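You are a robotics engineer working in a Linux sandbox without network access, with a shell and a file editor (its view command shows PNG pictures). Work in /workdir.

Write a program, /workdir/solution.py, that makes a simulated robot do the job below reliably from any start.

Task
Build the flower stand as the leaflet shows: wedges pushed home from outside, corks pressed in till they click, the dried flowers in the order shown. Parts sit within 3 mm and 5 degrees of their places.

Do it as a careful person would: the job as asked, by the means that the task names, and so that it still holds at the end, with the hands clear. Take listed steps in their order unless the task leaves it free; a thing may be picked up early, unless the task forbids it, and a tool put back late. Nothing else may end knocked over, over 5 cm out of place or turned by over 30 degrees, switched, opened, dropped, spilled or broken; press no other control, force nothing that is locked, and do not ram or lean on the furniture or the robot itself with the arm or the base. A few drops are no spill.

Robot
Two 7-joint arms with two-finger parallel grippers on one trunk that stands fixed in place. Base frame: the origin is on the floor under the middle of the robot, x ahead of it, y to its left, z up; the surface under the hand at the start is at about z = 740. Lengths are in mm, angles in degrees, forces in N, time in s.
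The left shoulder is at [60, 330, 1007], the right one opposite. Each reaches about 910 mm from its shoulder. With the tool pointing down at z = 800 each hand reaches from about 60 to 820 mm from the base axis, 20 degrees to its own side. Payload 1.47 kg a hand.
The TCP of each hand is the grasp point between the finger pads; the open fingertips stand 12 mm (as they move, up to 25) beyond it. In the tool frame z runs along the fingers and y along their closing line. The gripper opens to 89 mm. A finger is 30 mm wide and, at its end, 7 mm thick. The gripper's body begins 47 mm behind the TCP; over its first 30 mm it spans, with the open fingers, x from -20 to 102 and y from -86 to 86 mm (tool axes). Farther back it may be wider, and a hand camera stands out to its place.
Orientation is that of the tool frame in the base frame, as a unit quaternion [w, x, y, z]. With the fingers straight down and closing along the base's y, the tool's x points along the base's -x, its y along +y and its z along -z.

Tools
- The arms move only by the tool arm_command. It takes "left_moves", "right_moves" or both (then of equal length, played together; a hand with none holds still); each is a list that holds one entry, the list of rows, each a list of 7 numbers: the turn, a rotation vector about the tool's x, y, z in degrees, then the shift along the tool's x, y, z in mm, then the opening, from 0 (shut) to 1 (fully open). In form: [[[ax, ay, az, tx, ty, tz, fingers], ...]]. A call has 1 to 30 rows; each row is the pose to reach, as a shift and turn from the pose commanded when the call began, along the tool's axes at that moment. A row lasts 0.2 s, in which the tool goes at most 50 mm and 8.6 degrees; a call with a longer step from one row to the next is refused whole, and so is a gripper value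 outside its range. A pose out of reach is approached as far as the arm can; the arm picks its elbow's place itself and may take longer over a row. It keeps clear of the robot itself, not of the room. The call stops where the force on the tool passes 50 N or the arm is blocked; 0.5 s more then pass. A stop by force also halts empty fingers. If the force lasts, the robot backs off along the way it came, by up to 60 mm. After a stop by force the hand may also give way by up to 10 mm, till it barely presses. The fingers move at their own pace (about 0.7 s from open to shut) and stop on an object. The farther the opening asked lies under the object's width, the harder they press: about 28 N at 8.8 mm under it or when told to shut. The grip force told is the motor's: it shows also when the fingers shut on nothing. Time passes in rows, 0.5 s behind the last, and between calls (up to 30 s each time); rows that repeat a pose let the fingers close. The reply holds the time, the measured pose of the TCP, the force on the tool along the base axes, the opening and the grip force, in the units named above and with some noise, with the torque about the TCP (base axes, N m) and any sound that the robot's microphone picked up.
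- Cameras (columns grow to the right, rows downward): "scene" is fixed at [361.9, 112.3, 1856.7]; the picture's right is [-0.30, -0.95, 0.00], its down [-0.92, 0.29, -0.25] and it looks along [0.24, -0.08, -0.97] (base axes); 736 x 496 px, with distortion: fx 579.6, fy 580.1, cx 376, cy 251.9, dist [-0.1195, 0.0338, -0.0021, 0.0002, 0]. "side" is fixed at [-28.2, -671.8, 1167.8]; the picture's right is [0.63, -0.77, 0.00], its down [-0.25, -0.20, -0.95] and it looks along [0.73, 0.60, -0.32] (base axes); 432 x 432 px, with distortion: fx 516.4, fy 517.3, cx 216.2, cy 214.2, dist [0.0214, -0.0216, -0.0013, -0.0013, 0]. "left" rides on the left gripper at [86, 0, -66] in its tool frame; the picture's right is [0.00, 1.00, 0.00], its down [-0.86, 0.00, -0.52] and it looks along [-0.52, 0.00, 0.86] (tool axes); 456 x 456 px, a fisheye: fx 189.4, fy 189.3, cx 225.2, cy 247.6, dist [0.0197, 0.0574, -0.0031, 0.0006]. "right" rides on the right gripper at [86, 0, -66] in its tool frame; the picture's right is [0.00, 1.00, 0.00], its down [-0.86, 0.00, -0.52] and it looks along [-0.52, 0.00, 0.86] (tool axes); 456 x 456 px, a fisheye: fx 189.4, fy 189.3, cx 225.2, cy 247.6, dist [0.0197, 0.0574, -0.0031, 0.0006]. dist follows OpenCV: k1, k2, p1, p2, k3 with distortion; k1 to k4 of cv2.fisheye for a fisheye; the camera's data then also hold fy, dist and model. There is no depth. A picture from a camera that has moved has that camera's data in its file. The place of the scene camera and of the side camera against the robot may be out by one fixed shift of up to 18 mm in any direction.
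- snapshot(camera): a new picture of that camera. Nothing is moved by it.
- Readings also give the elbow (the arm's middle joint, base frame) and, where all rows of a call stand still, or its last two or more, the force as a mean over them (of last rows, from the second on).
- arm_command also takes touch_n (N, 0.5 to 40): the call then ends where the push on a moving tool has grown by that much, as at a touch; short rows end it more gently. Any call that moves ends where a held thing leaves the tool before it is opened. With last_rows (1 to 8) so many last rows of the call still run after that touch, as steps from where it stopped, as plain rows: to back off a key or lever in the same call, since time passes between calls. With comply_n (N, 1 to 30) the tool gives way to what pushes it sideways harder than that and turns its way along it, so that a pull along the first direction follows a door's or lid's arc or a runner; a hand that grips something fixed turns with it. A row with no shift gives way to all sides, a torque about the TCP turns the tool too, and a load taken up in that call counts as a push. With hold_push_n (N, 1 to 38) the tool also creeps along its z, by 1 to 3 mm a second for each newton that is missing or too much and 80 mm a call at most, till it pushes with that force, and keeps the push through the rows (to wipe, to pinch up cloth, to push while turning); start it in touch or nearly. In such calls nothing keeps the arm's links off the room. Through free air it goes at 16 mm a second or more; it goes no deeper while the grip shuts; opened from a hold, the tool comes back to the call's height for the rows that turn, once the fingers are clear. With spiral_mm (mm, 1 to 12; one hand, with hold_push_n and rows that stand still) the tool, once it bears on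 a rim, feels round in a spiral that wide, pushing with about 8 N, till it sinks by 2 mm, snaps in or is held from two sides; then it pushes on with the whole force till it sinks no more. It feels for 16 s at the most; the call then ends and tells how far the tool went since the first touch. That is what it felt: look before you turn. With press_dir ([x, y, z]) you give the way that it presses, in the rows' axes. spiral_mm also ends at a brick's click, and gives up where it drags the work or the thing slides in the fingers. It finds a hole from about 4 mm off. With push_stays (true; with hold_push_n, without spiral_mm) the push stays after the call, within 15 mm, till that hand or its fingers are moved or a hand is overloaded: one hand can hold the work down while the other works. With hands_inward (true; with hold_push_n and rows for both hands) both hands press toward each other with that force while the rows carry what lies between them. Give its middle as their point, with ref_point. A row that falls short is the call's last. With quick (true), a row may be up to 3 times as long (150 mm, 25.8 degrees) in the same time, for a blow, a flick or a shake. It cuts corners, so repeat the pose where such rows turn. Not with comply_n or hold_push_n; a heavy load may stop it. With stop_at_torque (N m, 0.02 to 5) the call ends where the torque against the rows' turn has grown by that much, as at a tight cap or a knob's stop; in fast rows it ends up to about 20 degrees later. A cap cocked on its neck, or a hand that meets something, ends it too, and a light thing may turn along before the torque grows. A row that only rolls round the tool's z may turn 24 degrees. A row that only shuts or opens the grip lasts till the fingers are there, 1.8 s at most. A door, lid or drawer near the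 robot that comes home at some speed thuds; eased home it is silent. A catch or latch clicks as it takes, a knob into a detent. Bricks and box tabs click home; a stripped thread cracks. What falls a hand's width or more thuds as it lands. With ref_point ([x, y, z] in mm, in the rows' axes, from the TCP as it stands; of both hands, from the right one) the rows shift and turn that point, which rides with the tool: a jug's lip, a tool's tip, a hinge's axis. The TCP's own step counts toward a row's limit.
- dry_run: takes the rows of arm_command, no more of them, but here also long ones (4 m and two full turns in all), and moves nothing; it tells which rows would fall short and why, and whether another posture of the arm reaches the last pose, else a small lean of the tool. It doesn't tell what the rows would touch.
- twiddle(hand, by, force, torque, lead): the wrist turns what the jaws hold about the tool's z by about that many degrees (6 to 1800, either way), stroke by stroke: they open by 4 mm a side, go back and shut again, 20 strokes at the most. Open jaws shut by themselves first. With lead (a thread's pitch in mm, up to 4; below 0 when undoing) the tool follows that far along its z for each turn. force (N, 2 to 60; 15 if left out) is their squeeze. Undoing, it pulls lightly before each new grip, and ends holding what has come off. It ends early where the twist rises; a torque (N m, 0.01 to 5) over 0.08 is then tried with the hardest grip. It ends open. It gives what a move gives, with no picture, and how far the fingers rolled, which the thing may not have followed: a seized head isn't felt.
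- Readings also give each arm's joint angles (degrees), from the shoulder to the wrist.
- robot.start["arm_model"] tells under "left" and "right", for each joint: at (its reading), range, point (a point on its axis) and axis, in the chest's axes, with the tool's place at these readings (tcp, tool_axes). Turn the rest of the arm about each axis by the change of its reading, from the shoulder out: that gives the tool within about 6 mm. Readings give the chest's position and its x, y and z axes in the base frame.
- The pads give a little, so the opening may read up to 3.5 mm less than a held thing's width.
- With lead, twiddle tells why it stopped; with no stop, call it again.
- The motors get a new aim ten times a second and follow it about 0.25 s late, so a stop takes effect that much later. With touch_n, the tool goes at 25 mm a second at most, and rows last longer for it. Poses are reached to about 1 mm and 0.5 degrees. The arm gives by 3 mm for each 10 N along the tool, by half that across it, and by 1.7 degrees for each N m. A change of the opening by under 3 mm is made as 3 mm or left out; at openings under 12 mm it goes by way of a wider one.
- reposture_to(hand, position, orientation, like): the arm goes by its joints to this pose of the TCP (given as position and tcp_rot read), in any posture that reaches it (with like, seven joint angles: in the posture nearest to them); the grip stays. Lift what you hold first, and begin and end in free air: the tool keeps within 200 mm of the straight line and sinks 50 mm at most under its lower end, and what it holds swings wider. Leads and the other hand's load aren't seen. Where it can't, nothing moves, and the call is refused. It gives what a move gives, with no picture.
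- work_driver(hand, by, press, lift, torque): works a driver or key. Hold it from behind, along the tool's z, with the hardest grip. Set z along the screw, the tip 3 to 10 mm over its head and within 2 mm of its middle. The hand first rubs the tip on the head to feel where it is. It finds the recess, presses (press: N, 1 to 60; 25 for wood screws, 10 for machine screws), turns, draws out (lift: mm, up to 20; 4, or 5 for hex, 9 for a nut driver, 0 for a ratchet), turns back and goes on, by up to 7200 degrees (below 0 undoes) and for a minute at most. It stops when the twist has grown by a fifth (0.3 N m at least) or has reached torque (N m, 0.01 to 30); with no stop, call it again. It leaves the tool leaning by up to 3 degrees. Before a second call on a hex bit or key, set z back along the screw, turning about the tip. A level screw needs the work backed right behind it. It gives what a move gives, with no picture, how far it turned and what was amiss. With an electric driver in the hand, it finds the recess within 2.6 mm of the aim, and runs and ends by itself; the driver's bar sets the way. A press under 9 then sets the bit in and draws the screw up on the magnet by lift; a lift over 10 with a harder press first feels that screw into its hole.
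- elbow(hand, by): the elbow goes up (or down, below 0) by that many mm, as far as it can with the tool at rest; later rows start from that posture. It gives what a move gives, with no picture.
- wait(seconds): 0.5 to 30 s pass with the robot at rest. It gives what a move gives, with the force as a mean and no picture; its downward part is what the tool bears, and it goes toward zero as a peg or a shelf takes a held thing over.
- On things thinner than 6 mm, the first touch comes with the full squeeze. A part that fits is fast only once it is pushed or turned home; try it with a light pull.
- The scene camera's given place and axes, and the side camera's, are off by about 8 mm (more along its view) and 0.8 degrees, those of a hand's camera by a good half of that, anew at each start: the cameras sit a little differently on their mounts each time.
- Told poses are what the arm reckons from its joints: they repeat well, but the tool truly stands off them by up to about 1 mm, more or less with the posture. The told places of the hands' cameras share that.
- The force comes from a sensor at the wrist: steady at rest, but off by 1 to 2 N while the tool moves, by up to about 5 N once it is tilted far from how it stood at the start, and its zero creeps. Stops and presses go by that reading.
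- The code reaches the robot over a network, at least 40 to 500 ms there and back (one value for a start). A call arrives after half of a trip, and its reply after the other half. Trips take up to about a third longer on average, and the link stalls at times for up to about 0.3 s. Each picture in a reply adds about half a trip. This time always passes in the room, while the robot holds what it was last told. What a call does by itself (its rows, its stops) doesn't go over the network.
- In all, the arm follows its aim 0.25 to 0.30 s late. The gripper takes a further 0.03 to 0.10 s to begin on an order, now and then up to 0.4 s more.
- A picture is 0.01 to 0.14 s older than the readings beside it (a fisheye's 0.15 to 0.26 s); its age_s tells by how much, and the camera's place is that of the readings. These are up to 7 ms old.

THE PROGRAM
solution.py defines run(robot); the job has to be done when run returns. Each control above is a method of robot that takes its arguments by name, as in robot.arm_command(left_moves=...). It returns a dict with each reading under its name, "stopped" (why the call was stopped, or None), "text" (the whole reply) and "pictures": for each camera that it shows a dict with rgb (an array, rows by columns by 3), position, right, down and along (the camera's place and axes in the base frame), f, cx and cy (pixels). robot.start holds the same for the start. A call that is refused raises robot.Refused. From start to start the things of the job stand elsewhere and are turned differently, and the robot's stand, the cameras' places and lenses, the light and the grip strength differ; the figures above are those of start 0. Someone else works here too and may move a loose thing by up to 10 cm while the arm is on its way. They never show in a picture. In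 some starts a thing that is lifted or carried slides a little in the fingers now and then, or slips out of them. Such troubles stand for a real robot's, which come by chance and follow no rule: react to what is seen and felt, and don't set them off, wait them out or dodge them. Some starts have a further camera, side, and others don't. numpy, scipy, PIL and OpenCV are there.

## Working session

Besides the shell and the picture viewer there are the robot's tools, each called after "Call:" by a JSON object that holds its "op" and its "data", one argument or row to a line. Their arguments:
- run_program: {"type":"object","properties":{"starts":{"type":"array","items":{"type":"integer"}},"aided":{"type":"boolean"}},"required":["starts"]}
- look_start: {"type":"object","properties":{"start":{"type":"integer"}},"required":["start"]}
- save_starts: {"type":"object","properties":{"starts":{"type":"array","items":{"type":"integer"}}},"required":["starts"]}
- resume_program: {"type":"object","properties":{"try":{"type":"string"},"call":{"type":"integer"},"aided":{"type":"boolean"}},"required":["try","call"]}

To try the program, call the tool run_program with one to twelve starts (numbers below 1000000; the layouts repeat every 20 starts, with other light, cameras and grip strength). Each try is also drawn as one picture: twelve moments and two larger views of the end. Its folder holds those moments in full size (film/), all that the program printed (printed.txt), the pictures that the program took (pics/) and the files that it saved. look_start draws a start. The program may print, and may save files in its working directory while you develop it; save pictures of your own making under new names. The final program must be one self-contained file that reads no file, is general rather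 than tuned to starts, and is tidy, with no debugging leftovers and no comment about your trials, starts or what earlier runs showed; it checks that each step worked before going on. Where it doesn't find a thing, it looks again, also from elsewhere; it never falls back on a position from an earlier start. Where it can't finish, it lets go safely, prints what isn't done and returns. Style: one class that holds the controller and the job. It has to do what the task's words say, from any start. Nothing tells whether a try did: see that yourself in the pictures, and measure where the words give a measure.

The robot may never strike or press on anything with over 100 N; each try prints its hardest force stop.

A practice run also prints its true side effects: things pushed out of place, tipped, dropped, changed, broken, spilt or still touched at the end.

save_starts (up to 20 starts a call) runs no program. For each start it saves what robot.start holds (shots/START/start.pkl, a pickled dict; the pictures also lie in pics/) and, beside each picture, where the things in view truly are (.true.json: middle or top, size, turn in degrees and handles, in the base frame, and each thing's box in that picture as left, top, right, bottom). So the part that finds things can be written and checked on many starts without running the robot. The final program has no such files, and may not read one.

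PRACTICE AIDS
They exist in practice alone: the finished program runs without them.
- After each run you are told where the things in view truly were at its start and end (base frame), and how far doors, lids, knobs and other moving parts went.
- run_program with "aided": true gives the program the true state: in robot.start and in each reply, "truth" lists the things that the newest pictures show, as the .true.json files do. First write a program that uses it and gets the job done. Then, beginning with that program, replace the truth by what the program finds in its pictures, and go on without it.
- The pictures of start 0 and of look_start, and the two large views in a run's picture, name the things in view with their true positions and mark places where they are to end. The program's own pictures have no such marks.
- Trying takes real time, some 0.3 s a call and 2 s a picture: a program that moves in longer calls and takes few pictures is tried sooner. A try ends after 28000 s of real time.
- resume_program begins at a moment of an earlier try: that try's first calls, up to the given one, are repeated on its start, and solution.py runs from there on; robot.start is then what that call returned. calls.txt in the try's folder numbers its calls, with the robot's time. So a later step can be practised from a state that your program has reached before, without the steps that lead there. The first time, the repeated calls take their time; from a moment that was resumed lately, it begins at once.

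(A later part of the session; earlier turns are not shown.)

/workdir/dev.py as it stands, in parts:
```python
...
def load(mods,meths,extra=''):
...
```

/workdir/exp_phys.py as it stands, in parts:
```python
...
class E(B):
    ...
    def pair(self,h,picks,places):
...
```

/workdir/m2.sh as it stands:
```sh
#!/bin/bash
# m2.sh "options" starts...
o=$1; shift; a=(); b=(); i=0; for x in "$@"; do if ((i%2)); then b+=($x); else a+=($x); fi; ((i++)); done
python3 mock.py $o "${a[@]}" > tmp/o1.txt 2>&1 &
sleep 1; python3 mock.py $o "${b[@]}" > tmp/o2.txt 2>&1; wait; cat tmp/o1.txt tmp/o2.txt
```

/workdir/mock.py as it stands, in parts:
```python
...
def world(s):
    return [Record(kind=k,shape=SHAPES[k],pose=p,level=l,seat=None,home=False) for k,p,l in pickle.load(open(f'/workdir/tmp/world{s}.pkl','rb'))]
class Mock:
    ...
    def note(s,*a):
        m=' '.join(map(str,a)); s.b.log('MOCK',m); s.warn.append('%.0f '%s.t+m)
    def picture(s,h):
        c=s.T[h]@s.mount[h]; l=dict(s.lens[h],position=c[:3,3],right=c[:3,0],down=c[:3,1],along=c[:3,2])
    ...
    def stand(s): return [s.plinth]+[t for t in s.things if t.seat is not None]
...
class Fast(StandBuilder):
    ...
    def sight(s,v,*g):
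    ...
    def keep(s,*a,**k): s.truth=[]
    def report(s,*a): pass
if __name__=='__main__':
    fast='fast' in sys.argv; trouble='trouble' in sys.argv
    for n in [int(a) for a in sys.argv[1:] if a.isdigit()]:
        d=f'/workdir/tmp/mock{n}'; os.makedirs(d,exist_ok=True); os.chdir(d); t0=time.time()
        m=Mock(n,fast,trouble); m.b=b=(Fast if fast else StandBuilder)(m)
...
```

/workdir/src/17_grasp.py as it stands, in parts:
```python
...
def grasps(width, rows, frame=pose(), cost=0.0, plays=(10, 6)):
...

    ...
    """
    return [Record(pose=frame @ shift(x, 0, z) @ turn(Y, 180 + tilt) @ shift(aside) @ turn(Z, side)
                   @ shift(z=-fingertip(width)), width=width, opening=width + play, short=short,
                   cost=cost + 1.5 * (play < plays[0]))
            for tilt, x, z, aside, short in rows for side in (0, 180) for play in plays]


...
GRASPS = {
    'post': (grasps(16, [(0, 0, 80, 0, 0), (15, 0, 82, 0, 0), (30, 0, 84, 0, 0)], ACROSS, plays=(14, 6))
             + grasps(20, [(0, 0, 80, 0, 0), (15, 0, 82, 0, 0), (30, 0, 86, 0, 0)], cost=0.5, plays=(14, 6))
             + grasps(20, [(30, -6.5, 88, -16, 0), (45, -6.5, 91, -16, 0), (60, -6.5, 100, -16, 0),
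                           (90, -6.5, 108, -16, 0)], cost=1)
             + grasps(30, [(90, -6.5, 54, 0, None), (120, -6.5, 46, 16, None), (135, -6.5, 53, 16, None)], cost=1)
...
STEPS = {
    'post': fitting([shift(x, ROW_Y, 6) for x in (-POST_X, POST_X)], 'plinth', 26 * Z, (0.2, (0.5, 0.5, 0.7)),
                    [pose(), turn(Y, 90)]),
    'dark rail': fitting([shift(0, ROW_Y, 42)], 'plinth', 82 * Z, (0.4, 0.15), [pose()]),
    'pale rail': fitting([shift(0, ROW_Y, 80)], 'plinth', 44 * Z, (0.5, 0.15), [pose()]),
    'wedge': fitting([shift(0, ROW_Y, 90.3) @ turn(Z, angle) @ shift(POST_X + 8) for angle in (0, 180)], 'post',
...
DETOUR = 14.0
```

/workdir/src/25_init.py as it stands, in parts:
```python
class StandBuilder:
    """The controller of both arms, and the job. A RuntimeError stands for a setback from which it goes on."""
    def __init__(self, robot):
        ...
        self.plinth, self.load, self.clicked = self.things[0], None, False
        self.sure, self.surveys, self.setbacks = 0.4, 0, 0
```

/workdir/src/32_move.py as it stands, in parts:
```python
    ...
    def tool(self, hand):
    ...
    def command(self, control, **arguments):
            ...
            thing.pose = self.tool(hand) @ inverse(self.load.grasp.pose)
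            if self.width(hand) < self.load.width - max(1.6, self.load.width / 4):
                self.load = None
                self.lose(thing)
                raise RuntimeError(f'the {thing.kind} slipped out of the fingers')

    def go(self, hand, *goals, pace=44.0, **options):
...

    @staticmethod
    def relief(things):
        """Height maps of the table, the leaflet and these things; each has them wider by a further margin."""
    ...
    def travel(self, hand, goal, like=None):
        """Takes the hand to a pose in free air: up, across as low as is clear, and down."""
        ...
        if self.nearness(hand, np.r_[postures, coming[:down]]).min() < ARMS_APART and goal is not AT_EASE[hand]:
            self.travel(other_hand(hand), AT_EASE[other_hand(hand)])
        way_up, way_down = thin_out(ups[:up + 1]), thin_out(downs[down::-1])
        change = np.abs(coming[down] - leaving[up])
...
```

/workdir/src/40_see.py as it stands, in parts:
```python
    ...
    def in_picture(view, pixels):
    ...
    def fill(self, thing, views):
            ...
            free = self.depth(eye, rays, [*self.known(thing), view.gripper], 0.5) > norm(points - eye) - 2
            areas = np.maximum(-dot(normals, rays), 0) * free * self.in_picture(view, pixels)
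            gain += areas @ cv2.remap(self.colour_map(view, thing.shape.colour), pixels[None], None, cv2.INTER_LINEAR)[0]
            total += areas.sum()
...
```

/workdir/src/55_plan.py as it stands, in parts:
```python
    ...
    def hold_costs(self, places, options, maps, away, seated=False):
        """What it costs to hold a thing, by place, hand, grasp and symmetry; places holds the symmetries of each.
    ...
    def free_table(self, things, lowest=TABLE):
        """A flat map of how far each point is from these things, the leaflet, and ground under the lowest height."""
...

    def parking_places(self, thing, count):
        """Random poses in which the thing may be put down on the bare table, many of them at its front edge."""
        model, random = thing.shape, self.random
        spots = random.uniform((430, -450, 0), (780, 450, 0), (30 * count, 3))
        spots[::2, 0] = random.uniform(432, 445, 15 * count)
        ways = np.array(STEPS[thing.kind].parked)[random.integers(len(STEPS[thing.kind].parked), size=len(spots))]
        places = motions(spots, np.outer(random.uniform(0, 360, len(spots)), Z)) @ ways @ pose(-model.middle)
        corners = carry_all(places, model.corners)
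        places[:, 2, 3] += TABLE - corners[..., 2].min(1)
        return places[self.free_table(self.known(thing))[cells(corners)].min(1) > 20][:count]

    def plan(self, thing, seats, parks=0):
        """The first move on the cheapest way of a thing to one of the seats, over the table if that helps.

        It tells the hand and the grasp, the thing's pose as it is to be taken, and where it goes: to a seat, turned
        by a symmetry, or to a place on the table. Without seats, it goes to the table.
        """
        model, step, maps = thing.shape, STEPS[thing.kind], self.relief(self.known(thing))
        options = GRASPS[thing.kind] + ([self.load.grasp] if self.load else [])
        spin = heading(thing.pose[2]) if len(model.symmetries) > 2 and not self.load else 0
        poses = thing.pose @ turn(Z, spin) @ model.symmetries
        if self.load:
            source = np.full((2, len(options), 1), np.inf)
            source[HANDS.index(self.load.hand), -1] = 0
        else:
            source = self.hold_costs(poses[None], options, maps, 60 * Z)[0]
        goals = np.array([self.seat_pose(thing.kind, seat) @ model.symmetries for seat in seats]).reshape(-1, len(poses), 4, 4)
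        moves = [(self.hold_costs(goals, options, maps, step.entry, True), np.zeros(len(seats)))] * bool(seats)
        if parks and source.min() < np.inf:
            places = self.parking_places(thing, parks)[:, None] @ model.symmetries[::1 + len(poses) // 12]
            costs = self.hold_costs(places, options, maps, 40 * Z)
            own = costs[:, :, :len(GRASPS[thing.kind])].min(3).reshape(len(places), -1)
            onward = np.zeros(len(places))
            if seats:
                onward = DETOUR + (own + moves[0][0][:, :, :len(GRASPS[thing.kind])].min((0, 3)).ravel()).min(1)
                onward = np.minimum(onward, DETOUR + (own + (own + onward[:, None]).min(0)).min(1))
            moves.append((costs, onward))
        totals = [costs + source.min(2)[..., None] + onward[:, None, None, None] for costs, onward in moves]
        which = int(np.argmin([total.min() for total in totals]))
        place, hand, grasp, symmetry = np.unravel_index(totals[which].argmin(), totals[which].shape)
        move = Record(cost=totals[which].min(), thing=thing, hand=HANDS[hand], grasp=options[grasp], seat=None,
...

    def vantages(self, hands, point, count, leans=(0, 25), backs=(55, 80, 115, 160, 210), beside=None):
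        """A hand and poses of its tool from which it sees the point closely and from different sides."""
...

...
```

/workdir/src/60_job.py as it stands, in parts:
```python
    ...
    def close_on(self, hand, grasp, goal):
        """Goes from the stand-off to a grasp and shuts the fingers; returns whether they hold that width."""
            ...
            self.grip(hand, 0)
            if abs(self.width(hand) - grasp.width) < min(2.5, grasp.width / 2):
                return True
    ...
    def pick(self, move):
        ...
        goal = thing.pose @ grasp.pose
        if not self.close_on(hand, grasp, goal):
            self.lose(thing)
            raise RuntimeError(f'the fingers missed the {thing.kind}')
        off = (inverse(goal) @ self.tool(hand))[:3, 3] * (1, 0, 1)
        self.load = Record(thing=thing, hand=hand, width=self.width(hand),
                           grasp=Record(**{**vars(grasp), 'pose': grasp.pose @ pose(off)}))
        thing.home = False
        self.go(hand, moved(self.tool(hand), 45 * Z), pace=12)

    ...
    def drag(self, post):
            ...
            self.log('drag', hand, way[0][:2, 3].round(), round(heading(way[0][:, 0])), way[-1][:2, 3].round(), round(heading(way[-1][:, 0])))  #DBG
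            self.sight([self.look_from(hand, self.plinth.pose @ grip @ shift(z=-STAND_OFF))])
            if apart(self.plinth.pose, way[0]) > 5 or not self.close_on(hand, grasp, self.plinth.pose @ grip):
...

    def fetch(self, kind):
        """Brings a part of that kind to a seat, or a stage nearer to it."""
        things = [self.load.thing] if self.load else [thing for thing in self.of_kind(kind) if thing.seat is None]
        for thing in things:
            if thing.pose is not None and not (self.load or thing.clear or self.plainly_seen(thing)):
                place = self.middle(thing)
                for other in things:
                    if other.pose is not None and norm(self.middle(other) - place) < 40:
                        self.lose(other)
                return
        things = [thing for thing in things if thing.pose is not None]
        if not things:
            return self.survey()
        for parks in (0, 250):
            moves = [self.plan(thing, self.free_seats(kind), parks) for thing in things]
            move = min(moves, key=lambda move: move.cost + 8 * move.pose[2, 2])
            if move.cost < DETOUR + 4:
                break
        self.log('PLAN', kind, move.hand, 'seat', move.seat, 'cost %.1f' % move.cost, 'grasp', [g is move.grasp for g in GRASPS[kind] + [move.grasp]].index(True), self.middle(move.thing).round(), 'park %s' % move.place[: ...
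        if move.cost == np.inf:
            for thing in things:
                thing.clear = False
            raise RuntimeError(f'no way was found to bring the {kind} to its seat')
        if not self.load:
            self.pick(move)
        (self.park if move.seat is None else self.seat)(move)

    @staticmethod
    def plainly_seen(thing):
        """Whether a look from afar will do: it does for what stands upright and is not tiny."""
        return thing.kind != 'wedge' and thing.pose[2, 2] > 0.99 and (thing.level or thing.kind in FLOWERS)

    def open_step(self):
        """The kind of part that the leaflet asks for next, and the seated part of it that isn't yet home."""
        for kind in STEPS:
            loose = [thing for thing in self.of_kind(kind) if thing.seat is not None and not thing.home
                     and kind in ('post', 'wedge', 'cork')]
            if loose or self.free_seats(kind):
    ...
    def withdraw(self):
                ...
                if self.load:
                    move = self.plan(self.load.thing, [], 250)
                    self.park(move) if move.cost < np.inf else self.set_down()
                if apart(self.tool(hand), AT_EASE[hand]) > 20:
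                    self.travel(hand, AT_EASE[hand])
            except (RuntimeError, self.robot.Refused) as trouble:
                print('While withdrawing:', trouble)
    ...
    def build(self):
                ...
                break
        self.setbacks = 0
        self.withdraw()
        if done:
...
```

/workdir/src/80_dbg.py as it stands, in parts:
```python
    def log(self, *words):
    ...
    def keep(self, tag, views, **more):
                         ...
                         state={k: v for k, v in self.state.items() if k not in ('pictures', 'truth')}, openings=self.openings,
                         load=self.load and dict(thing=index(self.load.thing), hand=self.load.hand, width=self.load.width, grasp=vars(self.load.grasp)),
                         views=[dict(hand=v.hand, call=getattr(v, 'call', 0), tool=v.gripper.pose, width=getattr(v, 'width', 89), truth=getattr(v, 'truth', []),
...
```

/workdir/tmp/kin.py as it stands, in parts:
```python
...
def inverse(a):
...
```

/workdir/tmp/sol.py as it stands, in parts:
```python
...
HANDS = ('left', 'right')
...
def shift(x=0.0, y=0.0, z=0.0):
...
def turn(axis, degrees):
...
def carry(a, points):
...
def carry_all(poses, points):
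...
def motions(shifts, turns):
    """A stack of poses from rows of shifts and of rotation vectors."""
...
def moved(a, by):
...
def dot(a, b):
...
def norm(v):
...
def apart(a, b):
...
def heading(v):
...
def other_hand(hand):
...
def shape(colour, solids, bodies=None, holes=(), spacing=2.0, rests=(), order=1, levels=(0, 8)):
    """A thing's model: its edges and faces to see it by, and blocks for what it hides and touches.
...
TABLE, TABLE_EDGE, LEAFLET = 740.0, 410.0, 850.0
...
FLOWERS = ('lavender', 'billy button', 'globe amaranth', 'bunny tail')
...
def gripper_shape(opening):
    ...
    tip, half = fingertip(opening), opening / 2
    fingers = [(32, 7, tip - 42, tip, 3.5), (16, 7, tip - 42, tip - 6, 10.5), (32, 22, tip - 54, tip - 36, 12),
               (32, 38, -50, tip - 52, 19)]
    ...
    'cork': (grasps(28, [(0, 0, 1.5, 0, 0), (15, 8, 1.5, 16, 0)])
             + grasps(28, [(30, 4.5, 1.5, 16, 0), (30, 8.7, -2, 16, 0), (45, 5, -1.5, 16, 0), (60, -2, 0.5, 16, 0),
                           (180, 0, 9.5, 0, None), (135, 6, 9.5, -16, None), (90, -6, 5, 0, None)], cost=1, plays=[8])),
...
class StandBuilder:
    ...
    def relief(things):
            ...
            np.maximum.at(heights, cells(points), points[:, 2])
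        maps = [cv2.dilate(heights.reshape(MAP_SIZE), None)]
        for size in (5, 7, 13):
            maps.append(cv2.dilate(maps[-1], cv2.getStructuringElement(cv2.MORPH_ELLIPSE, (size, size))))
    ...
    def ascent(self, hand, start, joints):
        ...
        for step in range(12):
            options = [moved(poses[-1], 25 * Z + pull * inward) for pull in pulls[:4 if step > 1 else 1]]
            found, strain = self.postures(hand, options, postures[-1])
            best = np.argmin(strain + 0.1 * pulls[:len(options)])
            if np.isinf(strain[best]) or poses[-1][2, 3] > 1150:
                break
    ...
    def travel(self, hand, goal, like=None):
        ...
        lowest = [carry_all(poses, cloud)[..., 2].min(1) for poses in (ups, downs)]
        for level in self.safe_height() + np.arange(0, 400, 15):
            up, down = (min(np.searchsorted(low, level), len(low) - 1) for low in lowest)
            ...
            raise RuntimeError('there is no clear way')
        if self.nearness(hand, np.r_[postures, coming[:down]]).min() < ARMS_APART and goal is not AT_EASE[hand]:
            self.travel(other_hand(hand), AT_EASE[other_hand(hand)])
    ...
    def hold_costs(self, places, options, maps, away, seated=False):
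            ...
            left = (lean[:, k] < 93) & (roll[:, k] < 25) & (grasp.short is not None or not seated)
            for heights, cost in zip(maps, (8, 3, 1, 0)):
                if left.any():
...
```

View /workdir/tmp/top.png

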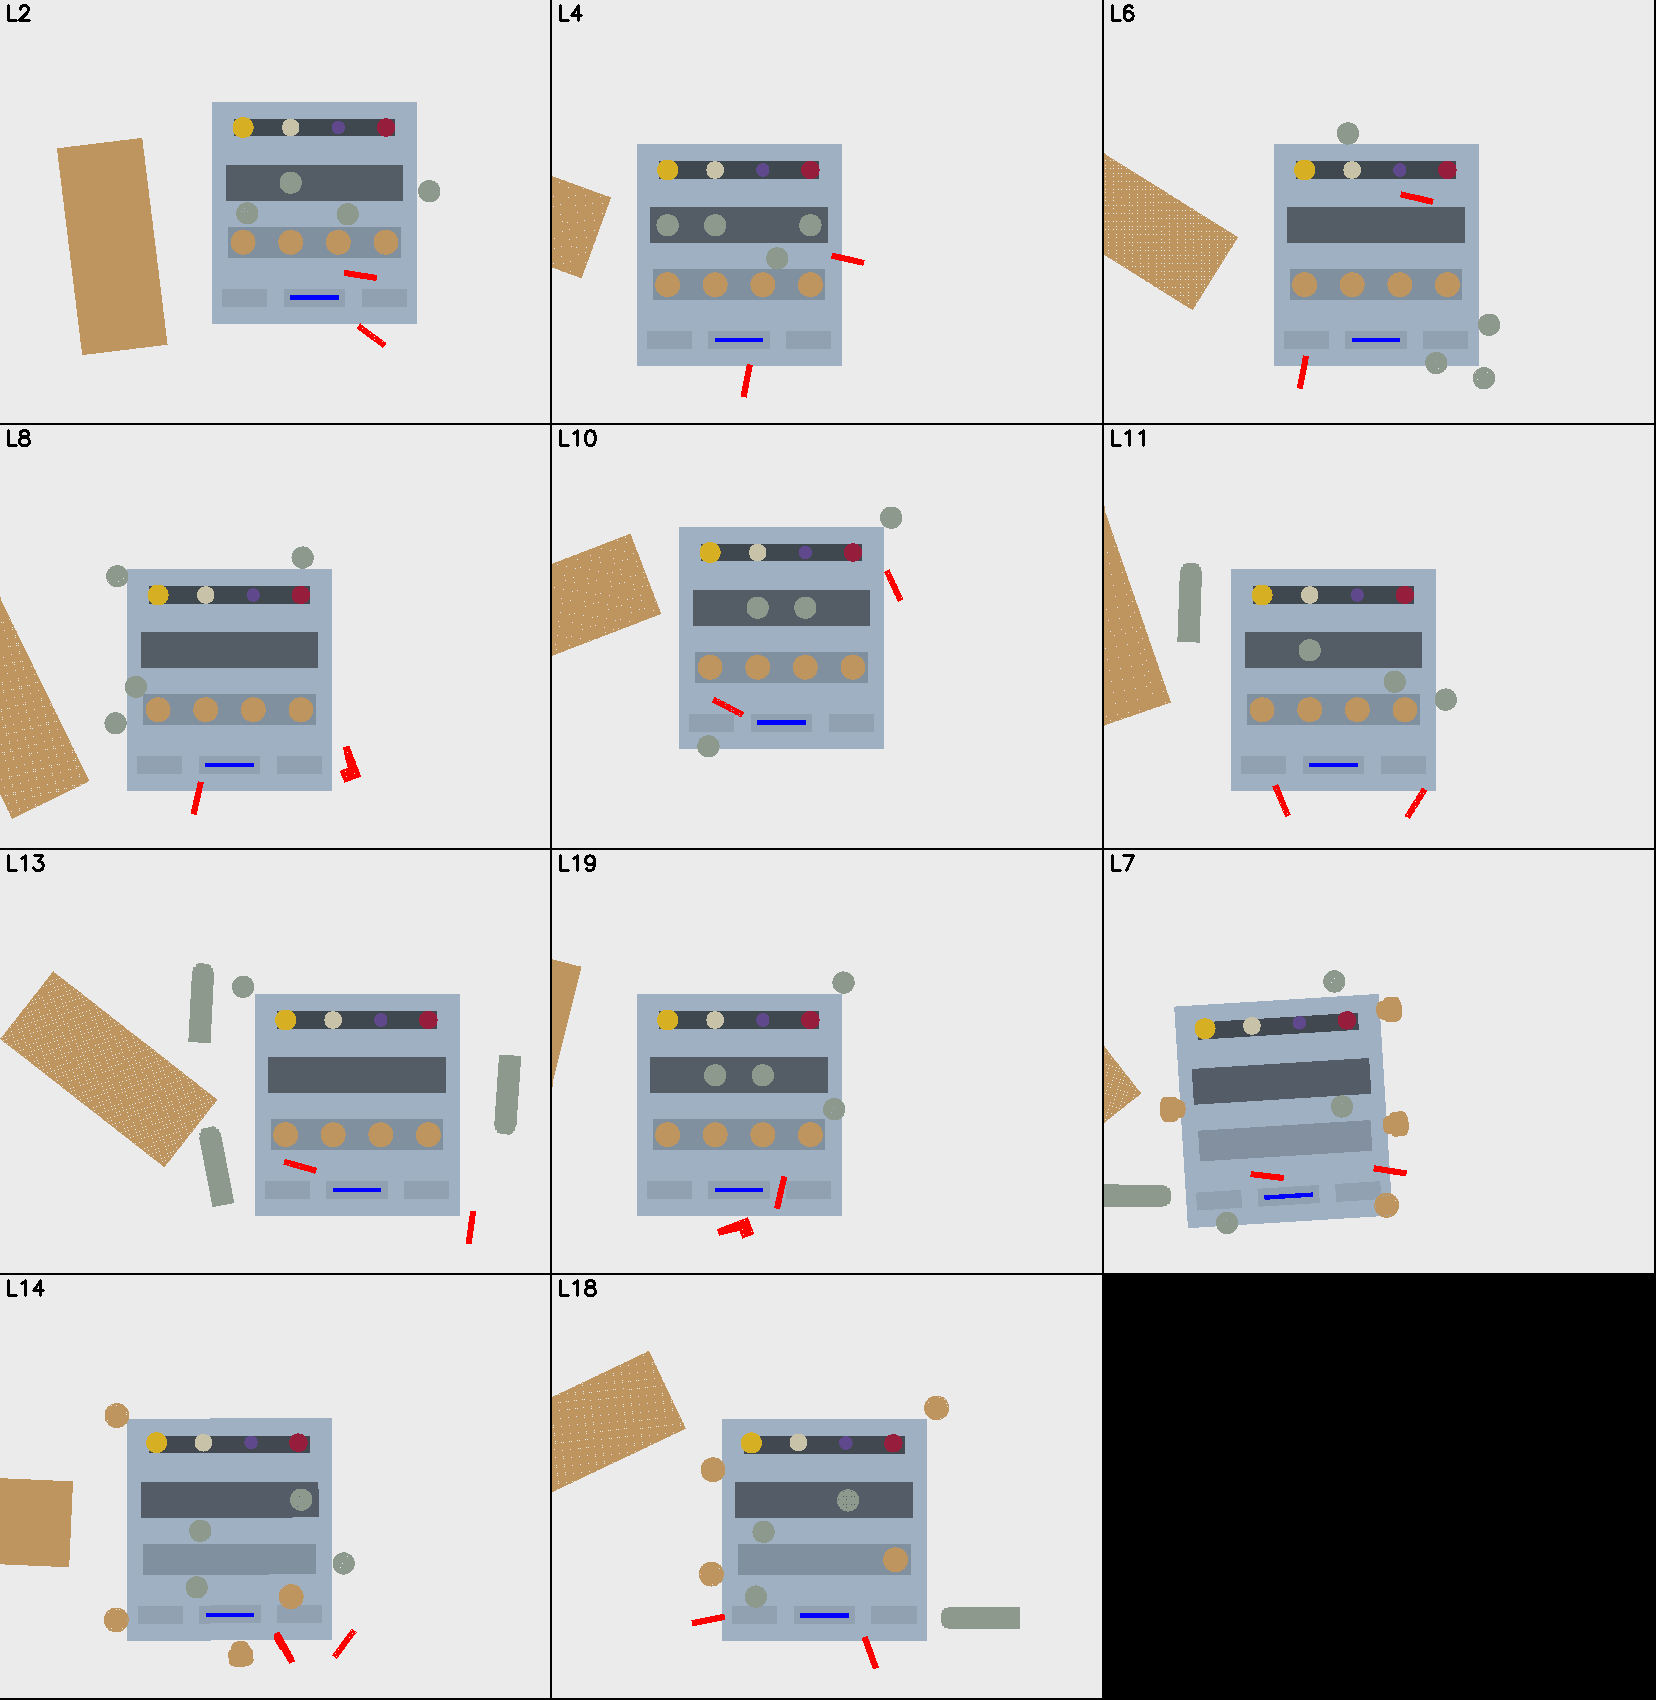

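```bash
cd /workdir && cp -r src src_bak1 && python3 - <<'EOF'
import re
def sub(f,a,b,n=1):
    s=open(f).read(); assert s.count(a)>=1,(f,a); open(f,'w').write(s.replace(a,b) if n==0 else s.replace(a,b,n))
f='src/55_plan.py'; s=open(f).read()
i=s.index('    def parking_places('); j=s.index('    def vantages(')
s=s[:i]+'''    def parking_places(self, thing, count):
        """Random poses in which the thing may be put down on the bare table, many of them at its front edge."""
        model, random, ways = thing.shape, self.random, STEPS[thing.kind].parked
        if thing.kind == 'post' and not self.load:
            ways = [*ways, pose(axes=thing.pose[:3, :3])]
        spots = random.uniform((430, -450, 0), (780, 450, 0), (30 * count, 3))
        if thing.kind == 'wedge':
            spots[::2, 0] = random.uniform(432, 445, 15 * count)
        places = motions(spots, np.outer(random.uniform(0, 360, len(spots)), Z))
        places = places @ random.choice(ways, len(spots)) @ pose(-model.middle)
        corners = carry_all(places, model.corners)
        places[:, 2, 3] += TABLE - corners[..., 2].min(1)
        return places[self.free_table(self.known(thing))[cells(corners)].min(1) > 20][:count]

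    @staticmethod
    def variants(thing):
        """The poses in which the thing looks as it does now; the first of a round thing has its y level."""
        spin = heading(thing.pose[2]) if len(thing.shape.symmetries) > 2 else 0
        return thing.pose @ turn(Z, spin) @ thing.shape.symmetries

    def plan(self, thing, parks=0, more=()):
        """The first move on the cheapest way of a thing to a seat, over so many places on the table if that helps.

        It tells the hand and the grasp, which may be one of those more, the thing's pose as it is to be taken, and
        where it goes: to a seat, turned by a symmetry, if its turn has come, or else to a place on the table.
        """
        model, maps, seats = thing.shape, self.relief(self.known(thing)), self.free_seats(thing.kind)
        usual, poses = len(GRASPS[thing.kind]), self.variants(thing)
        options = GRASPS[thing.kind] + ([self.load.grasp] if self.load else list(more))
        if self.load:
            source = np.full((2, len(options), 1), np.inf)
            source[HANDS.index(self.load.hand), -1] = 0
        else:
            source = self.hold_costs(poses[None], options, maps, 60 * Z)[0]
        goals = np.array([self.seat_pose(thing.kind, seat) @ model.symmetries for seat in seats])
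        seating = self.hold_costs(goals, options, maps, STEPS[thing.kind].entry, True)
        due = thing.kind == self.open_step()[0] and not self.giving_up
        totals = [np.where(due, seating + source.min(2)[..., None], np.inf)]
        if parks and source.min() < np.inf:
            places = self.parking_places(thing, parks)[:, None] @ model.symmetries[::1 + len(poses) // 12]
            parking = self.hold_costs(places, options, maps, 40 * Z)
            own = parking[:, :, :usual].min(3).reshape(len(places), -1)
            onward = DETOUR + (own + seating[:, :, :usual].min((0, 3)).ravel()).min(1)
            onward = np.minimum(onward, DETOUR + (own + (own + onward[:, None]).min(0)).min(1))
            onward = onward if due else np.minimum(onward, 100)
            totals.append(parking + source.min(2)[..., None] + onward[:, None, None, None])
        total = min(totals, key=np.min)
        place, hand, grasp, symmetry = np.unravel_index(total.argmin(), total.shape)
        move = Record(cost=total.min(), thing=thing, hand=HANDS[hand], grasp=options[grasp], seat=None,
                      pose=poses[source[hand, grasp].argmin()])
        if total is totals[0]:
            move.seat, move.symmetry = seats[place], model.symmetries[symmetry]
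        else:
            move.place = places[place, symmetry]
        return move

    def loose_grasps(self, thing):
        """Random grasps from above that get some hold of the thing as it lies: enough to take it to a freer place."""
        random, count = self.random, 9000 // min(len(thing.shape.symmetries), 8)
        points = carry(thing.pose, random.permutation(thing.shape.cloud)[:600])
        lines = [heading(axis) for other in (thing, *self.of_kind('parts tray')) if other.pose is not None
                 for axis in other.pose[:3, :3].T if abs(axis[2]) < 0.6]
        yaws = random.choice(lines, count) + 7.5 * random.integers(48, size=count) * (random.random(count) < 0.8)
        leans = random.choice((0, 0, 6, 12, 20, 30, 45), count) * random.choice((-1, 1), count)
        tips = (motions(random.choice(points, count), np.outer(yaws + 90 * random.integers(4, size=count), Z))
                @ motions(random.uniform((-14, 0, -10), (14, 0, -2), (count, 3)), np.outer(180 - leans, Y)))
        tips[:, 2, 3] = np.maximum(tips[:, 2, 3], max(TABLE, points[:, 2].min()) + 1.3 + 16 * np.abs(tips[:, 2, 0]))
        found = []
        for tip in tips:
            local = (points - tip[:3, 3]) @ tip[:3, :3]
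            between = local[(np.abs(local[:, 0]) < 16) & (local[:, 2] < 0.5)]
            if len(between) < 10 or local[:, 2].min() < -42:
                continue
            ends = between[:, 1].min(), between[:, 1].max()
            patches = [between[(np.abs(between[:, 1] - end) < 0.6) & (between[:, 2] < -2.5)] for end in ends]
            if all(map(len, patches)):
                a, b = (patch.mean(0) for patch in patches)
                width, askew = 2 * round((ends[1] - ends[0]) / 2), norm((a - b) * (1, 0, 1)) / norm(a - b)
                lever = norm(carry(tip, (a + b) / 2) - self.middle(thing))
                if 4 < width < 70 and askew < 0.5:
                    grip = inverse(self.variants(thing)[0]) @ tip @ shift(0, sum(ends) / 2, -fingertip(width))
                    found.append(Record(pose=grip, width=width, least=2, opening=width + 8, short=None,
                                        cost=8 * askew + (lever / 25) ** 2 - 14 / max(a[2], b[2])))
        return found

    def way_out(self, thing, *waiting):
        """A move that takes the thing out of a tight spot, or one that first takes away what is in the way of that."""
        near = [(norm((self.middle(other) - self.middle(thing))[:2]), other)
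                for other in self.known(thing, *waiting, *self.stand()) if other.kind in STEPS]
        near = [other for distance, other in sorted(near, key=lambda pair: pair[0]) if distance < 220]
        options, costs = GRASPS[thing.kind] + ([] if thing.kind in FLOWERS else self.loose_grasps(thing)), []
        for count in range(len(near) + 1):
            maps = self.relief(self.known(thing, *near[:count]))
            costs.append(self.hold_costs(self.variants(thing)[None], options, maps, 60 * Z).min((0, 1, 3)))
            if costs[-1].min() < 9:
                break
        count = np.argmin(np.min(costs, 1) + 4 * np.sqrt(np.arange(len(costs))))
        self.log('way out', thing.kind, len(options), np.min(costs, 1).round(1), [other.kind for other in near[:count]])  #DBG
        if count:
            return self.way_out(near[count - 1], thing, *waiting)
        return self.plan(thing, 150, [options[k] for k in np.argsort(costs[0])[:12]])

'''+s[j:]
open(f,'w').write(s)

sub('src/17_grasp.py',"""width=width, opening=width + play, short=short,
                   cost=cost + 1.5 * (play < plays[0]))""","""width=width, least=max(width - 2.5, width / 2),
                   opening=width + play, short=short, cost=cost + 1.5 * (play < plays[0]))""")
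f='src/60_job.py'
sub(f,"if abs(self.width(hand) - grasp.width) < min(2.5, grasp.width / 2):","if grasp.least < self.width(hand) < grasp.width + 3:")
sub(f,"""        if not self.close_on(hand, grasp, goal):
            self.lose(thing)
""","""        if not self.close_on(hand, grasp, goal):
            thing.misses += 1
            self.lose(thing)
""")
sub(f,"        thing.home = False\n","        thing.home, thing.misses = False, 0\n")
s=open(f).read(); i=s.index('    def fetch('); j=s.index('    @staticmethod\n    def plainly_seen')
s=s[:i]+'''    def fetch(self, kind):
        """Brings a part of that kind to a seat, or a stage nearer to it."""
        things = [self.load.thing] if self.load else [thing for thing in self.of_kind(kind) if thing.seat is None]
        things = [thing for thing in things if thing.pose is not None]
        if not things:
            return self.survey()
        if any(map(self.doubt, things)):
            return None
        for parks in (0, 250):
            move = min((self.plan(thing, parks) for thing in things), key=lambda move: move.cost + 8 * move.pose[2, 2])
            if move.cost < DETOUR + 4:
                break
        if not self.load and (move.cost == np.inf or move.thing.misses > 1):
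            move = min(map(self.way_out, things), key=lambda move: move.cost)
            if self.doubt(move.thing):
                return None
        self.log('PLAN', move.thing.kind, move.hand, 'seat', move.seat, 'cost %.1f' % move.cost, 'grasp', [g is move.grasp for g in GRASPS[move.thing.kind] + [move.grasp]].index(True), 'loose' * (move.grasp.least == 2), self.middle(move.thing).round(), 'park %s' % move.place[:3, 3].round() if move.seat is None else '')  #DBG
        if move.cost == np.inf:
            for thing in things:
                thing.clear = False
            raise RuntimeError(f'no way was found to bring the {kind} to its seat')
        if not self.load:
            self.pick(move)
        return (self.park if move.seat is None else self.seat)(move)

    def doubt(self, thing):
        """Has a thing looked at closely, with its like beside it, unless it is upright and not tiny; tells if so."""
        plain = thing.kind != 'wedge' and thing.pose[2, 2] > 0.99 and (thing.level or thing.kind in FLOWERS)
        if self.load or thing.clear or plain:
            return False
        place = self.middle(thing)
        for other in self.known(*self.stand()):
            if other.kind == thing.kind and norm(self.middle(other) - place) < 40:
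                self.lose(other)
        return True

'''+s[s.index('    def open_step'):]
open(f,'w').write(s)
sub(f,"move = self.plan(self.load.thing, [], 250)","move = self.plan(self.load.thing, 250)")
sub(f,"        self.setbacks = 0\n","        self.setbacks, self.giving_up = 0, True\n")
sub(f,"""            self.sight([self.look_from(hand, self.plinth.pose @ grip @ shift(z=-STAND_OFF))])""","""            self.rest(other_hand(hand))
            self.sight([self.look_from(hand, self.plinth.pose @ grip @ shift(z=-STAND_OFF))])""")
sub(f,"""                if apart(self.tool(hand), AT_EASE[hand]) > 20:
                    self.travel(hand, AT_EASE[hand])
""","""                self.rest(hand)
""")
f='src/32_move.py'
sub(f,"            self.travel(other_hand(hand), AT_EASE[other_hand(hand)])\n","            self.rest(other_hand(hand))\n")
open(f,'a').write('''
    def rest(self, hand):
        if apart(self.tool(hand), AT_EASE[hand]) > 20:
            self.travel(hand, AT_EASE[hand])
''')
sub(f,"""            if self.width(hand) < self.load.width - max(1.6, self.load.width / 4):
                self.load = None
                self.lose(thing)
                raise RuntimeError(f'the {thing.kind} slipped out of the fingers')
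""","""            if self.width(hand) < 1.4:
                self.load = None
                self.lose(thing)
                raise RuntimeError(f'the {thing.kind} slipped out of the fingers')
            if self.width(hand) < self.load.grasp.least - 1:
                self.load.grasp.least, self.load.grasp.short = 0, None
                raise RuntimeError(f'the {thing.kind} has turned in the fingers')
""")
sub('src/60_job.py',"""        self.load = Record(thing=thing, hand=hand, width=self.width(hand),
                           grasp=Record(**{**vars(grasp), 'pose': grasp.pose @ pose(off)}))""","""        self.load = Record(thing=thing, hand=hand, grasp=Record(**{**vars(grasp), 'pose': grasp.pose @ pose(off)}))""")
sub('src/80_dbg.py',"width=self.load.width, ","")
sub('src/25_init.py',"home=False) for","home=False, misses=0) for")
sub('src/25_init.py',"self.sure, self.surveys, self.setbacks = 0.4, 0, 0","self.sure, self.surveys, self.setbacks, self.giving_up = 0.4, 0, 0, False")
sub('src/40_see.py',"areas = np.maximum(-dot(normals, rays), 0) * free * self.in_picture(view, pixels)","areas = np.maximum(-dot(normals, rays), 0) * free * self.in_picture(view, pixels)\n            areas *= np.minimum(1, 250 / norm(points - eye)) ** 6")
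# mock: stop early on repeated no-way
sub('mock.py',"""    def report(s,*a): pass
""","""    def report(s,*a): pass
    def next_step(s):
        if s.setbacks>5: raise LookupError('mock limit')
        return StandBuilder.next_step(s)
""")
sub('mock.py',"m=' '.join(map(str,a)); s.b.log('MOCK',m); s.warn.append('%.0f '%s.t+m)","m=' '.join(map(str,a)); s.b.log('MOCK',m)\n        if not any('gripper/'+k in m for k in ('wedge',*FLOWERS)): s.warn.append('%.0f '%s.t+m)")
EOF
time timeout 570 ./m2.sh "fast" 0 1 3 5 9 17 | cut -c1-420
```

```text
The flower stand is built.
== 0: sim 839s cpu 26 real 35 calls 372 missing [] parks 2
    374 HIT load/table [ 757. -132.  789.]
    387.1 there is no clear way
The flower stand is built.
== 3: sim 856s cpu 32 real 42 calls 377 missing [] parks 2
    802 joint leap [74.  0. 73.  0.  5.  6.  5.]
    
Not done: wedge, tube, cork, lavender, billy button, globe amaranth, bunny tail, sign (mock limit).
== 9: sim 475s cpu 38 real 42 calls 194 missing ['lavender', 'billy button', 'globe amaranth', 'bunny tail', 'tube', 'tube', 'tube', 'tube', 'cork', 'cork', 'cork', 'cork', 'wedge', 'sign'] parks 1
    
    320.1 no way was found to bring the wedge to its seat | 352.3 no way was found to bring the wedge to its seat | 379.0 no way was found to bring the wedge to its seat | 406.8 no way was found to bring the wedge to its seat | 435.9 no way was found to bring the wedge to its seat | 464.0 no way was found to bring the wedge to its seat
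While withdrawing: there is no clear way
While withdrawing: there is no clear way
Not done: wedge, tube, cork, lavender, billy button, globe amaranth, bunny tail, sign (mock limit).
== 1: sim 195s cpu 3 real 7 calls 88 missing ['lavender', 'billy button', 'globe amaranth', 'bunny tail', 'tube', 'tube', 'tube', 'tube', 'cork', 'cork', 'cork', 'cork', 'wedge', 'wedge', 'sign'] parks 0
    
    194.8 there is no clear way | 194.8 there is no clear way | 194.8 there is no clear way | 194.8 there is no clear way | 194.8 there is no clear way | 194.8 there is no clear way
The flower stand is built.
== 5: sim 1063s cpu 46 real 58 calls 461 missing [] parks 6
    303 HIT load/table [ 494. -445.  767.]
    370.5 the fingers missed the wedge
Not done: tube, cork, lavender, billy button, globe amaranth, bunny tail, sign (mock limit).
== 17: sim 520s cpu 26 real 32 calls 224 missing ['lavender', 'billy button', 'globe amaranth', 'bunny tail', 'tube', 'cork', 'cork', 'cork', 'cork', 'sign'] parks 2
    111 HIT load/leaflet [851. 255. 782.] | 113 HIT load/leaflet [851. 255. 823.] | 320 HIT load/table [451. 279. 780.] | 385 HIT gripper/post [611. -11. 869.]
    505.7 there is no clear way | 505.7 there is no clear way | 505.7 there is no clear way | 505.7 there is no clear way | 505.7 there is no clear way | 505.7 there is no clear way
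real	2m0.477s
user	3m32.976s
sys	0m1.737s
```

```bash
cd /workdir && for n in 0 1 3 5 9 17; do echo "== $n"; grep "PLAN\|way out\|drag\|SETBACK" tmp/mock$n/log.txt | cut -c1-130 | awk '{k=$0; sub(/^ *[0-9.]+/,"",k); if (k!=p) print; p=k}' | grep -v "seat [0-9] cost [0-6]\." | head -24; done; grep -B5 -m1 "no clear way" tmp/mock{0,1,17}/log.txt | cut -c1-170
```

```text
== 0
  53.8 drag left [575.  46.] 175 [526.  33.] -67
 214.5 PLAN wedge right seat 1 cost 7.2 grasp 13  [ 457. -297.  750.] 
 362.4 way out tube 275 [4.8] []
 362.4 PLAN tube right seat None cost 30.4 grasp 26 loose [ 779. -112.  752.] park [535. 209. 752.]
 387.1 SETBACK there is no clear way
 406.9 PLAN tube left seat None cost 33.6 grasp 24  [496. 194. 752.] park [482. 402. 752.]
 470.1 PLAN tube left seat 0 cost 9.1 grasp 15  [485. 448. 752.] 
 672.6 PLAN lavender left seat 0 cost 14.3 grasp 2  [ 703. -295.  890.] 
 732.1 PLAN globe amaranth right seat 0 cost 7.8 grasp 2  [ 702. -351.  879.] 
== 1
  88.4 drag left [657.  78.] 172 [509.  54.] -64
 194.8 SETBACK there is no clear way
== 3
  61.8 drag left [622. -47.] -3 [546. -75.] -44
 100.7 drag right [546. -74.] -44 [528. -67.] -75
 226.7 PLAN wedge left seat 1 cost 8.8 grasp 12  [ 467. -317.  758.] 
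 273.8 way out wedge 3726 [3.4] []
 273.8 PLAN wedge left seat None cost 27.1 grasp 68 loose [ 453. -270.  743.] park [ 439. -119.  740.]
 543.8 PLAN cork right seat 1 cost 11.4 grasp 15  [ 609. -235.  753.] 
 581.0 PLAN cork right seat None cost 70.8 grasp 14  [ 600. -405.  759.] park [ 694. -153.  750.]
 660.6 PLAN lavender right seat 0 cost 19.2 grasp 2  [ 703. -396.  890.] 
 784.5 PLAN sign right seat 0 cost 14.2 grasp 6  [ 500. -371.  763.] 
== 5
  54.0 drag left [567.  72.] 30 [545.  71.] -50
 176.1 way out wedge 3581 [2.8] []
 176.1 way out wedge 3388 [inf 5.6] ['billy button']
 176.1 way out billy button 6 [3.6] []
 176.1 PLAN billy button right seat None cost 22.2 grasp 2  [ 703. -134.  879.] park [ 830. -212.  741.]
 225.1 way out wedge 3704 [3.2] []
 225.1 way out wedge 3511 [inf 3.2] ['bunny tail']
 225.1 way out bunny tail 6 [3.6] []
 225.1 PLAN bunny tail right seat None cost 21.6 grasp 2  [ 703. -190.  886.] park [ 517. -527.  741.]
 271.7 way out wedge 3629 [2.7] []
 271.7 way out wedge 3443 [3.2] []
 271.7 PLAN wedge right seat None cost 23.1 grasp 68 loose [ 747. -160.  750.] park [ 522. -434.  740.]
 351.6 way out wedge 3621 [2.9] []
 351.6 PLAN wedge right seat None cost 28.2 grasp 68 loose [ 591. -359.  743.] park [445. 232. 740.]
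 370.5 SETBACK the fingers missed the wedge
 383.0 way out wedge 3631 [2.6] []
 383.0 PLAN wedge right seat None cost 32.7 grasp 68 loose [ 591. -359.  743.] park [438. 330. 740.]
 599.5 PLAN tube right seat None cost 22.0 grasp 19  [ 736. -408.  752.] park [ 742. -402.  752.]
 641.4 PLAN tube right seat 3 cost 8.4 grasp 13  [ 726. -445.  752.] 
 841.4 PLAN cork left seat 1 cost 8.2 grasp 13  [543. -81. 753.] 
 954.7 PLAN globe amaranth right seat 0 cost 7.7 grasp 2  [ 702. -301.  879.] 
== 9
  62.5 drag left [562.  39.] 108 [559.  33.] -64
 109.0 drag right [558.  33.] -64 [530.  24.] -63
 240.6 PLAN wedge right seat None cost 26.7 grasp 34  [ 455. -391.  743.] park [ 439. -134.  740.]
 320.1 way out wedge 4086 [inf inf inf inf inf inf inf inf inf inf inf inf] []
 320.1 PLAN wedge left seat 1 cost inf grasp 0  [ 673. -300.  758.] 
 320.1 SETBACK no way was found to bring the wedge to its seat
 352.3 way out wedge 4113 [inf inf inf inf inf inf inf inf inf inf inf inf] []
 352.3 PLAN wedge left seat 1 cost inf grasp 0  [ 673. -300.  758.] 
 352.3 SETBACK no way was found to bring the wedge to its seat
 379.0 way out wedge 3996 [inf inf inf inf inf inf inf inf inf inf inf inf] []
 379.0 PLAN wedge left seat 1 cost inf grasp 0  [ 673. -300.  758.] 
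 379.0 SETBACK no way was found to bring the wedge to its seat
 406.8 way out wedge 4133 [inf inf inf inf inf inf inf inf inf inf inf inf] []
 406.8 PLAN wedge left seat 1 cost inf grasp 0  [ 673. -300.  758.] 
 406.8 SETBACK no way was found to bring the wedge to its seat
 435.9 way out wedge 4136 [inf inf inf inf inf inf inf inf inf inf inf inf] []
 435.9 PLAN wedge left seat 1 cost inf grasp 0  [ 673. -300.  758.] 
 435.9 SETBACK no way was found to bring the wedge to its seat
 464.0 way out wedge 4127 [inf inf inf inf inf inf inf inf inf inf inf inf] []
 464.0 PLAN wedge left seat 1 cost inf grasp 0  [ 673. -300.  758.] 
 464.0 SETBACK no way was found to bring the wedge to its seat
== 17
  73.2 drag left [651.  73.] 17 [530.  65.] -49
  94.6 PLAN post left seat None cost 26.3 grasp 48  [858. 255. 748.] park [447. 482. 748.]
 257.4 PLAN wedge right seat 1 cost 8.6 grasp 12  [706. -92. 750.] 
 289.1 way out wedge 3559 [2.4] []
 289.1 PLAN wedge right seat None cost 23.2 grasp 68 loose [ 573. -236.  758.] park [460. 271. 740.]
 505.7 SETBACK there is no clear way
 505.7 SETBACK there is no clear way
 505.7 SETBACK there is no clear way
 505.7 SETBACK there is no clear way
 505.7 SETBACK there is no clear way
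 505.7 SETBACK there is no clear way
tmp/mock0/log.txt- 375.0    #175 r rows4 [ 757.  -131.9  823.1] lean 15 J [ 22  60  -5  51 -11  65 114] F [0, 0, 0] w 25.0  
tmp/mock0/log.txt- 379.0    #176 r rows15 [645.3  73.5 898. ] lean 7 J [ 33  58  10  41 -16  80  54] F [0, 0, 0] w 25.0  
tmp/mock0/log.txt- 382.9    #177 r rows15 [519.6 219.2 801.7] lean 0 J [ 42  68  21  39 -21  75   7] F [0, 0, 0] w 25.0  
tmp/mock0/log.txt- 385.0    #178 r rows7 touch_n=3 [519.5 219.3 776.5] lean 0 J [ 42  70  21  41 -21  72   8] F [0, 0, 0] w 25.0 force changed: load/table 
tmp/mock0/log.txt- 387.1    #179 r rows6 [519.6 219.1 836.5] lean 0 J [ 43  68  22  35 -20  80   7] F [0, 0, 0] w 52.0  
tmp/mock0/log.txt: 387.1 SETBACK there is no clear way
--
tmp/mock1/log.txt- 187.9    #84 l repost [ 579.4 -183.5  889. ] lean 25 J [  55   54   -7   54  -20   65 -102] F [0, 0, 0] w 60.0  
tmp/mock1/log.txt- 189.4    #85 l rows3 [ 579.4 -183.7  839. ] lean 25 J [ 55  56  -8  58 -20  59 -99] F [0, 0, 0] w 60.0  
tmp/mock1/log.txt- 189.4    #86 look left
tmp/mock1/log.txt- 194.8    #87 l rows20 [ 583.9 -161.   838.2] lean 0 J [ 46  68 -10  32   9  80 -19] F [0, 0, 0] w 60.0  
tmp/mock1/log.txt- 194.8    #88 look left
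tmp/mock1/log.txt: 194.8 SETBACK there is no clear way
--
tmp/mock17/log.txt- 499.2    #216 r rows13 [ 782.1 -365.2  896.9] lean 15 J [ -3  58 -10  43  23  76 -79] F [0, 0, 0] w 35.0  
tmp/mock17/log.txt- 499.2    #217 look right
tmp/mock17/log.txt- 502.9    #218 r rows12 touch_n=3 [ 788.5 -350.5  839. ] lean 15 J [ -2  61  -9  47  24  69 -80] F [0, 0, 0] w 35.0  
tmp/mock17/log.txt- 504.0    #219 r rows1 [ 788.3 -350.4  839. ] lean 15 J [ -2  61  -9  47  24  69 -80] F [0, 0, 0] w 25.0  
tmp/mock17/log.txt- 505.7    #220 r rows4 [ 788.5 -350.1  884. ] lean 15 J [ -2  60 -10  41  23  76 -78] F [0, 0, 0] w 25.0  
tmp/mock17/log.txt: 505.7 SETBACK there is no clear way
```

```bash
cd /workdir && cat > tmp/ed.py <<'EOF'
def sub(f,a,b,n=1):
    f=f if '.' in f else __import__('glob').glob('/workdir/src/%s_*.py'%f)[0]
    s=open(f).read(); assert s.count(a)>=1,(f,a); open(f,'w').write(s.replace(a,b) if n==0 else s.replace(a,b,n))
def cut(f,a,b,new):
    f=f if '.' in f else __import__('glob').glob('/workdir/src/%s_*.py'%f)[0]
    s=open(f).read(); i=s.index(a); j=s.index(b,i) if b else len(s); open(f,'w').write(s[:i]+new+s[j:])
EOF
python3 - <<'EOF'
exec(open('/workdir/tmp/ed.py').read())
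sub('32',"""        maps = [cv2.dilate(heights.reshape(MAP_SIZE), None)]
        for size in (5, 7, 13):""","""        maps = [cv2.morphologyEx(heights.reshape(MAP_SIZE), cv2.MORPH_CLOSE, np.ones((3, 3)))]
        for size in (3, 5, 7, 13):""")
sub('55',"zip(maps, (8, 3, 1, 0))","zip(maps, (13, 8, 3, 1, 0))")
sub('15',"fingers = [(32, 7,","fingers = [(31, 7,")
sub('17',"""+ grasps(28, [(30, 4.5, 1.5, 16, 0),""","""+ grasps(28, [(0, 0, 4.5, 0, 0), (30, 4.5, 1.5, 16, 0),""")
sub('60',"""        if not self.load and (move.cost == np.inf or move.thing.misses > 1):
            move = min(map(self.way_out, things), key=lambda move: move.cost)
""","""        if not self.load and (move.cost > 3 * DETOUR or move.thing.misses > 1):
            other = min(map(self.way_out, things), key=lambda move: move.cost)
            move = other if other.cost < np.inf else move
""")
sub('32',"""            options = [moved(poses[-1], 25 * Z + pull * inward) for pull in pulls[:4 if step > 1 else 1]]
            found, strain = self.postures(hand, options, postures[-1])
            best = np.argmin(strain + 0.1 * pulls[:len(options)])
""","""            options = [moved(poses[-1], 25 * Z + pull * inward) for pull in pulls]
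            found, strain = self.postures(hand, options, postures[-1])
            best = np.argmin(strain + (0.1 if step > 1 else 2) * pulls)
""")
cut('32',"        for level in self.safe_height()","        if self.nearness(hand, np.r_","""        routes = []
        for level in self.safe_height() + np.arange(0, 400, 15):
            up, down = (min(np.searchsorted(low, level), len(low) - 1) for low in lowest)
            postures = np.linspace(leaving[up], coming[down], 41)
            across = self.tool_poses(hand, postures)
            across[:, :3, 3] += np.linspace((ups[up] - across[0])[:3, 3], (downs[down] - across[-1])[:3, 3], 41)
            room = min(self.headroom(heights, across, cloud).min(), self.arm_room(heights, hand, postures).min() + 10)
            routes.append((room, up, down, postures, across))
            if room > 15:
                break
        room, up, down, postures, across = max(routes, key=lambda route: route[0])
        if room < 0 and goal is not AT_EASE[hand]:
            self.rest(hand)
            raise RuntimeError('there is no clear way')
""")
EOF
time timeout 570 ./m2.sh "fast" 9 1 6 17 12 14 15 16 | cut -c1-420
```

```text
The flower stand is built.
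== 9: sim 1159s cpu 59 real 72 calls 487 missing [] parks 7
    450 HIT load/table [ 533. -455.  769.]
    
The flower stand is built.
== 6: sim 910s cpu 49 real 61 calls 392 missing [] parks 4
    
    
The flower stand is built.
== 12: sim 1205s cpu 61 real 75 calls 504 missing [] parks 7
    347 HIT load/table [413. -28. 784.] | 558 fell short right [ 733. -546.  913.] [-18.  66.   1.  24.  -1.  90.   2.] | 772 HIT load/dark rail [ 642. -212.  785.] | 772 HIT load/pale rail [ 642. -212.  797.] | 1163 joint leap [74.  0. 73.  0.  3.  6.  3.]
    
The flower stand is built.
== 15: sim 901s cpu 43 real 54 calls 409 missing [] parks 4
    213 HIT load/table [ 501. -439.  766.] | 378 HIT load/table [418.   6. 761.]
    
The flower stand is built.
== 1: sim 899s cpu 40 real 50 calls 401 missing [] parks 3
    328 HIT load/table [ 722. -426.  778.]
    
The flower stand is built.
== 17: sim 847s cpu 35 real 45 calls 377 missing [] parks 1
    111 HIT load/leaflet [851. 255. 782.] | 113 HIT load/leaflet [851. 255. 823.]
    
The flower stand is built.
== 14: sim 773s cpu 26 real 36 calls 351 missing [] parks 0
    329 HIT gripper/post [595. -30. 869.]
    
The flower stand is built.
== 16: sim 1044s cpu 57 real 69 calls 447 missing [] parks 3
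    
    202.9 no way was found to bring the wedge to its seat | 228.3 no way was found to bring the wedge to its seat | 247.6 no way was found to bring the wedge to its seat | 273.2 no way was found to bring the wedge to its seat | 291.4 no way was found to bring the wedge to its seat
real	4m23.418s
user	7m31.208s
sys	0m3.521s
```

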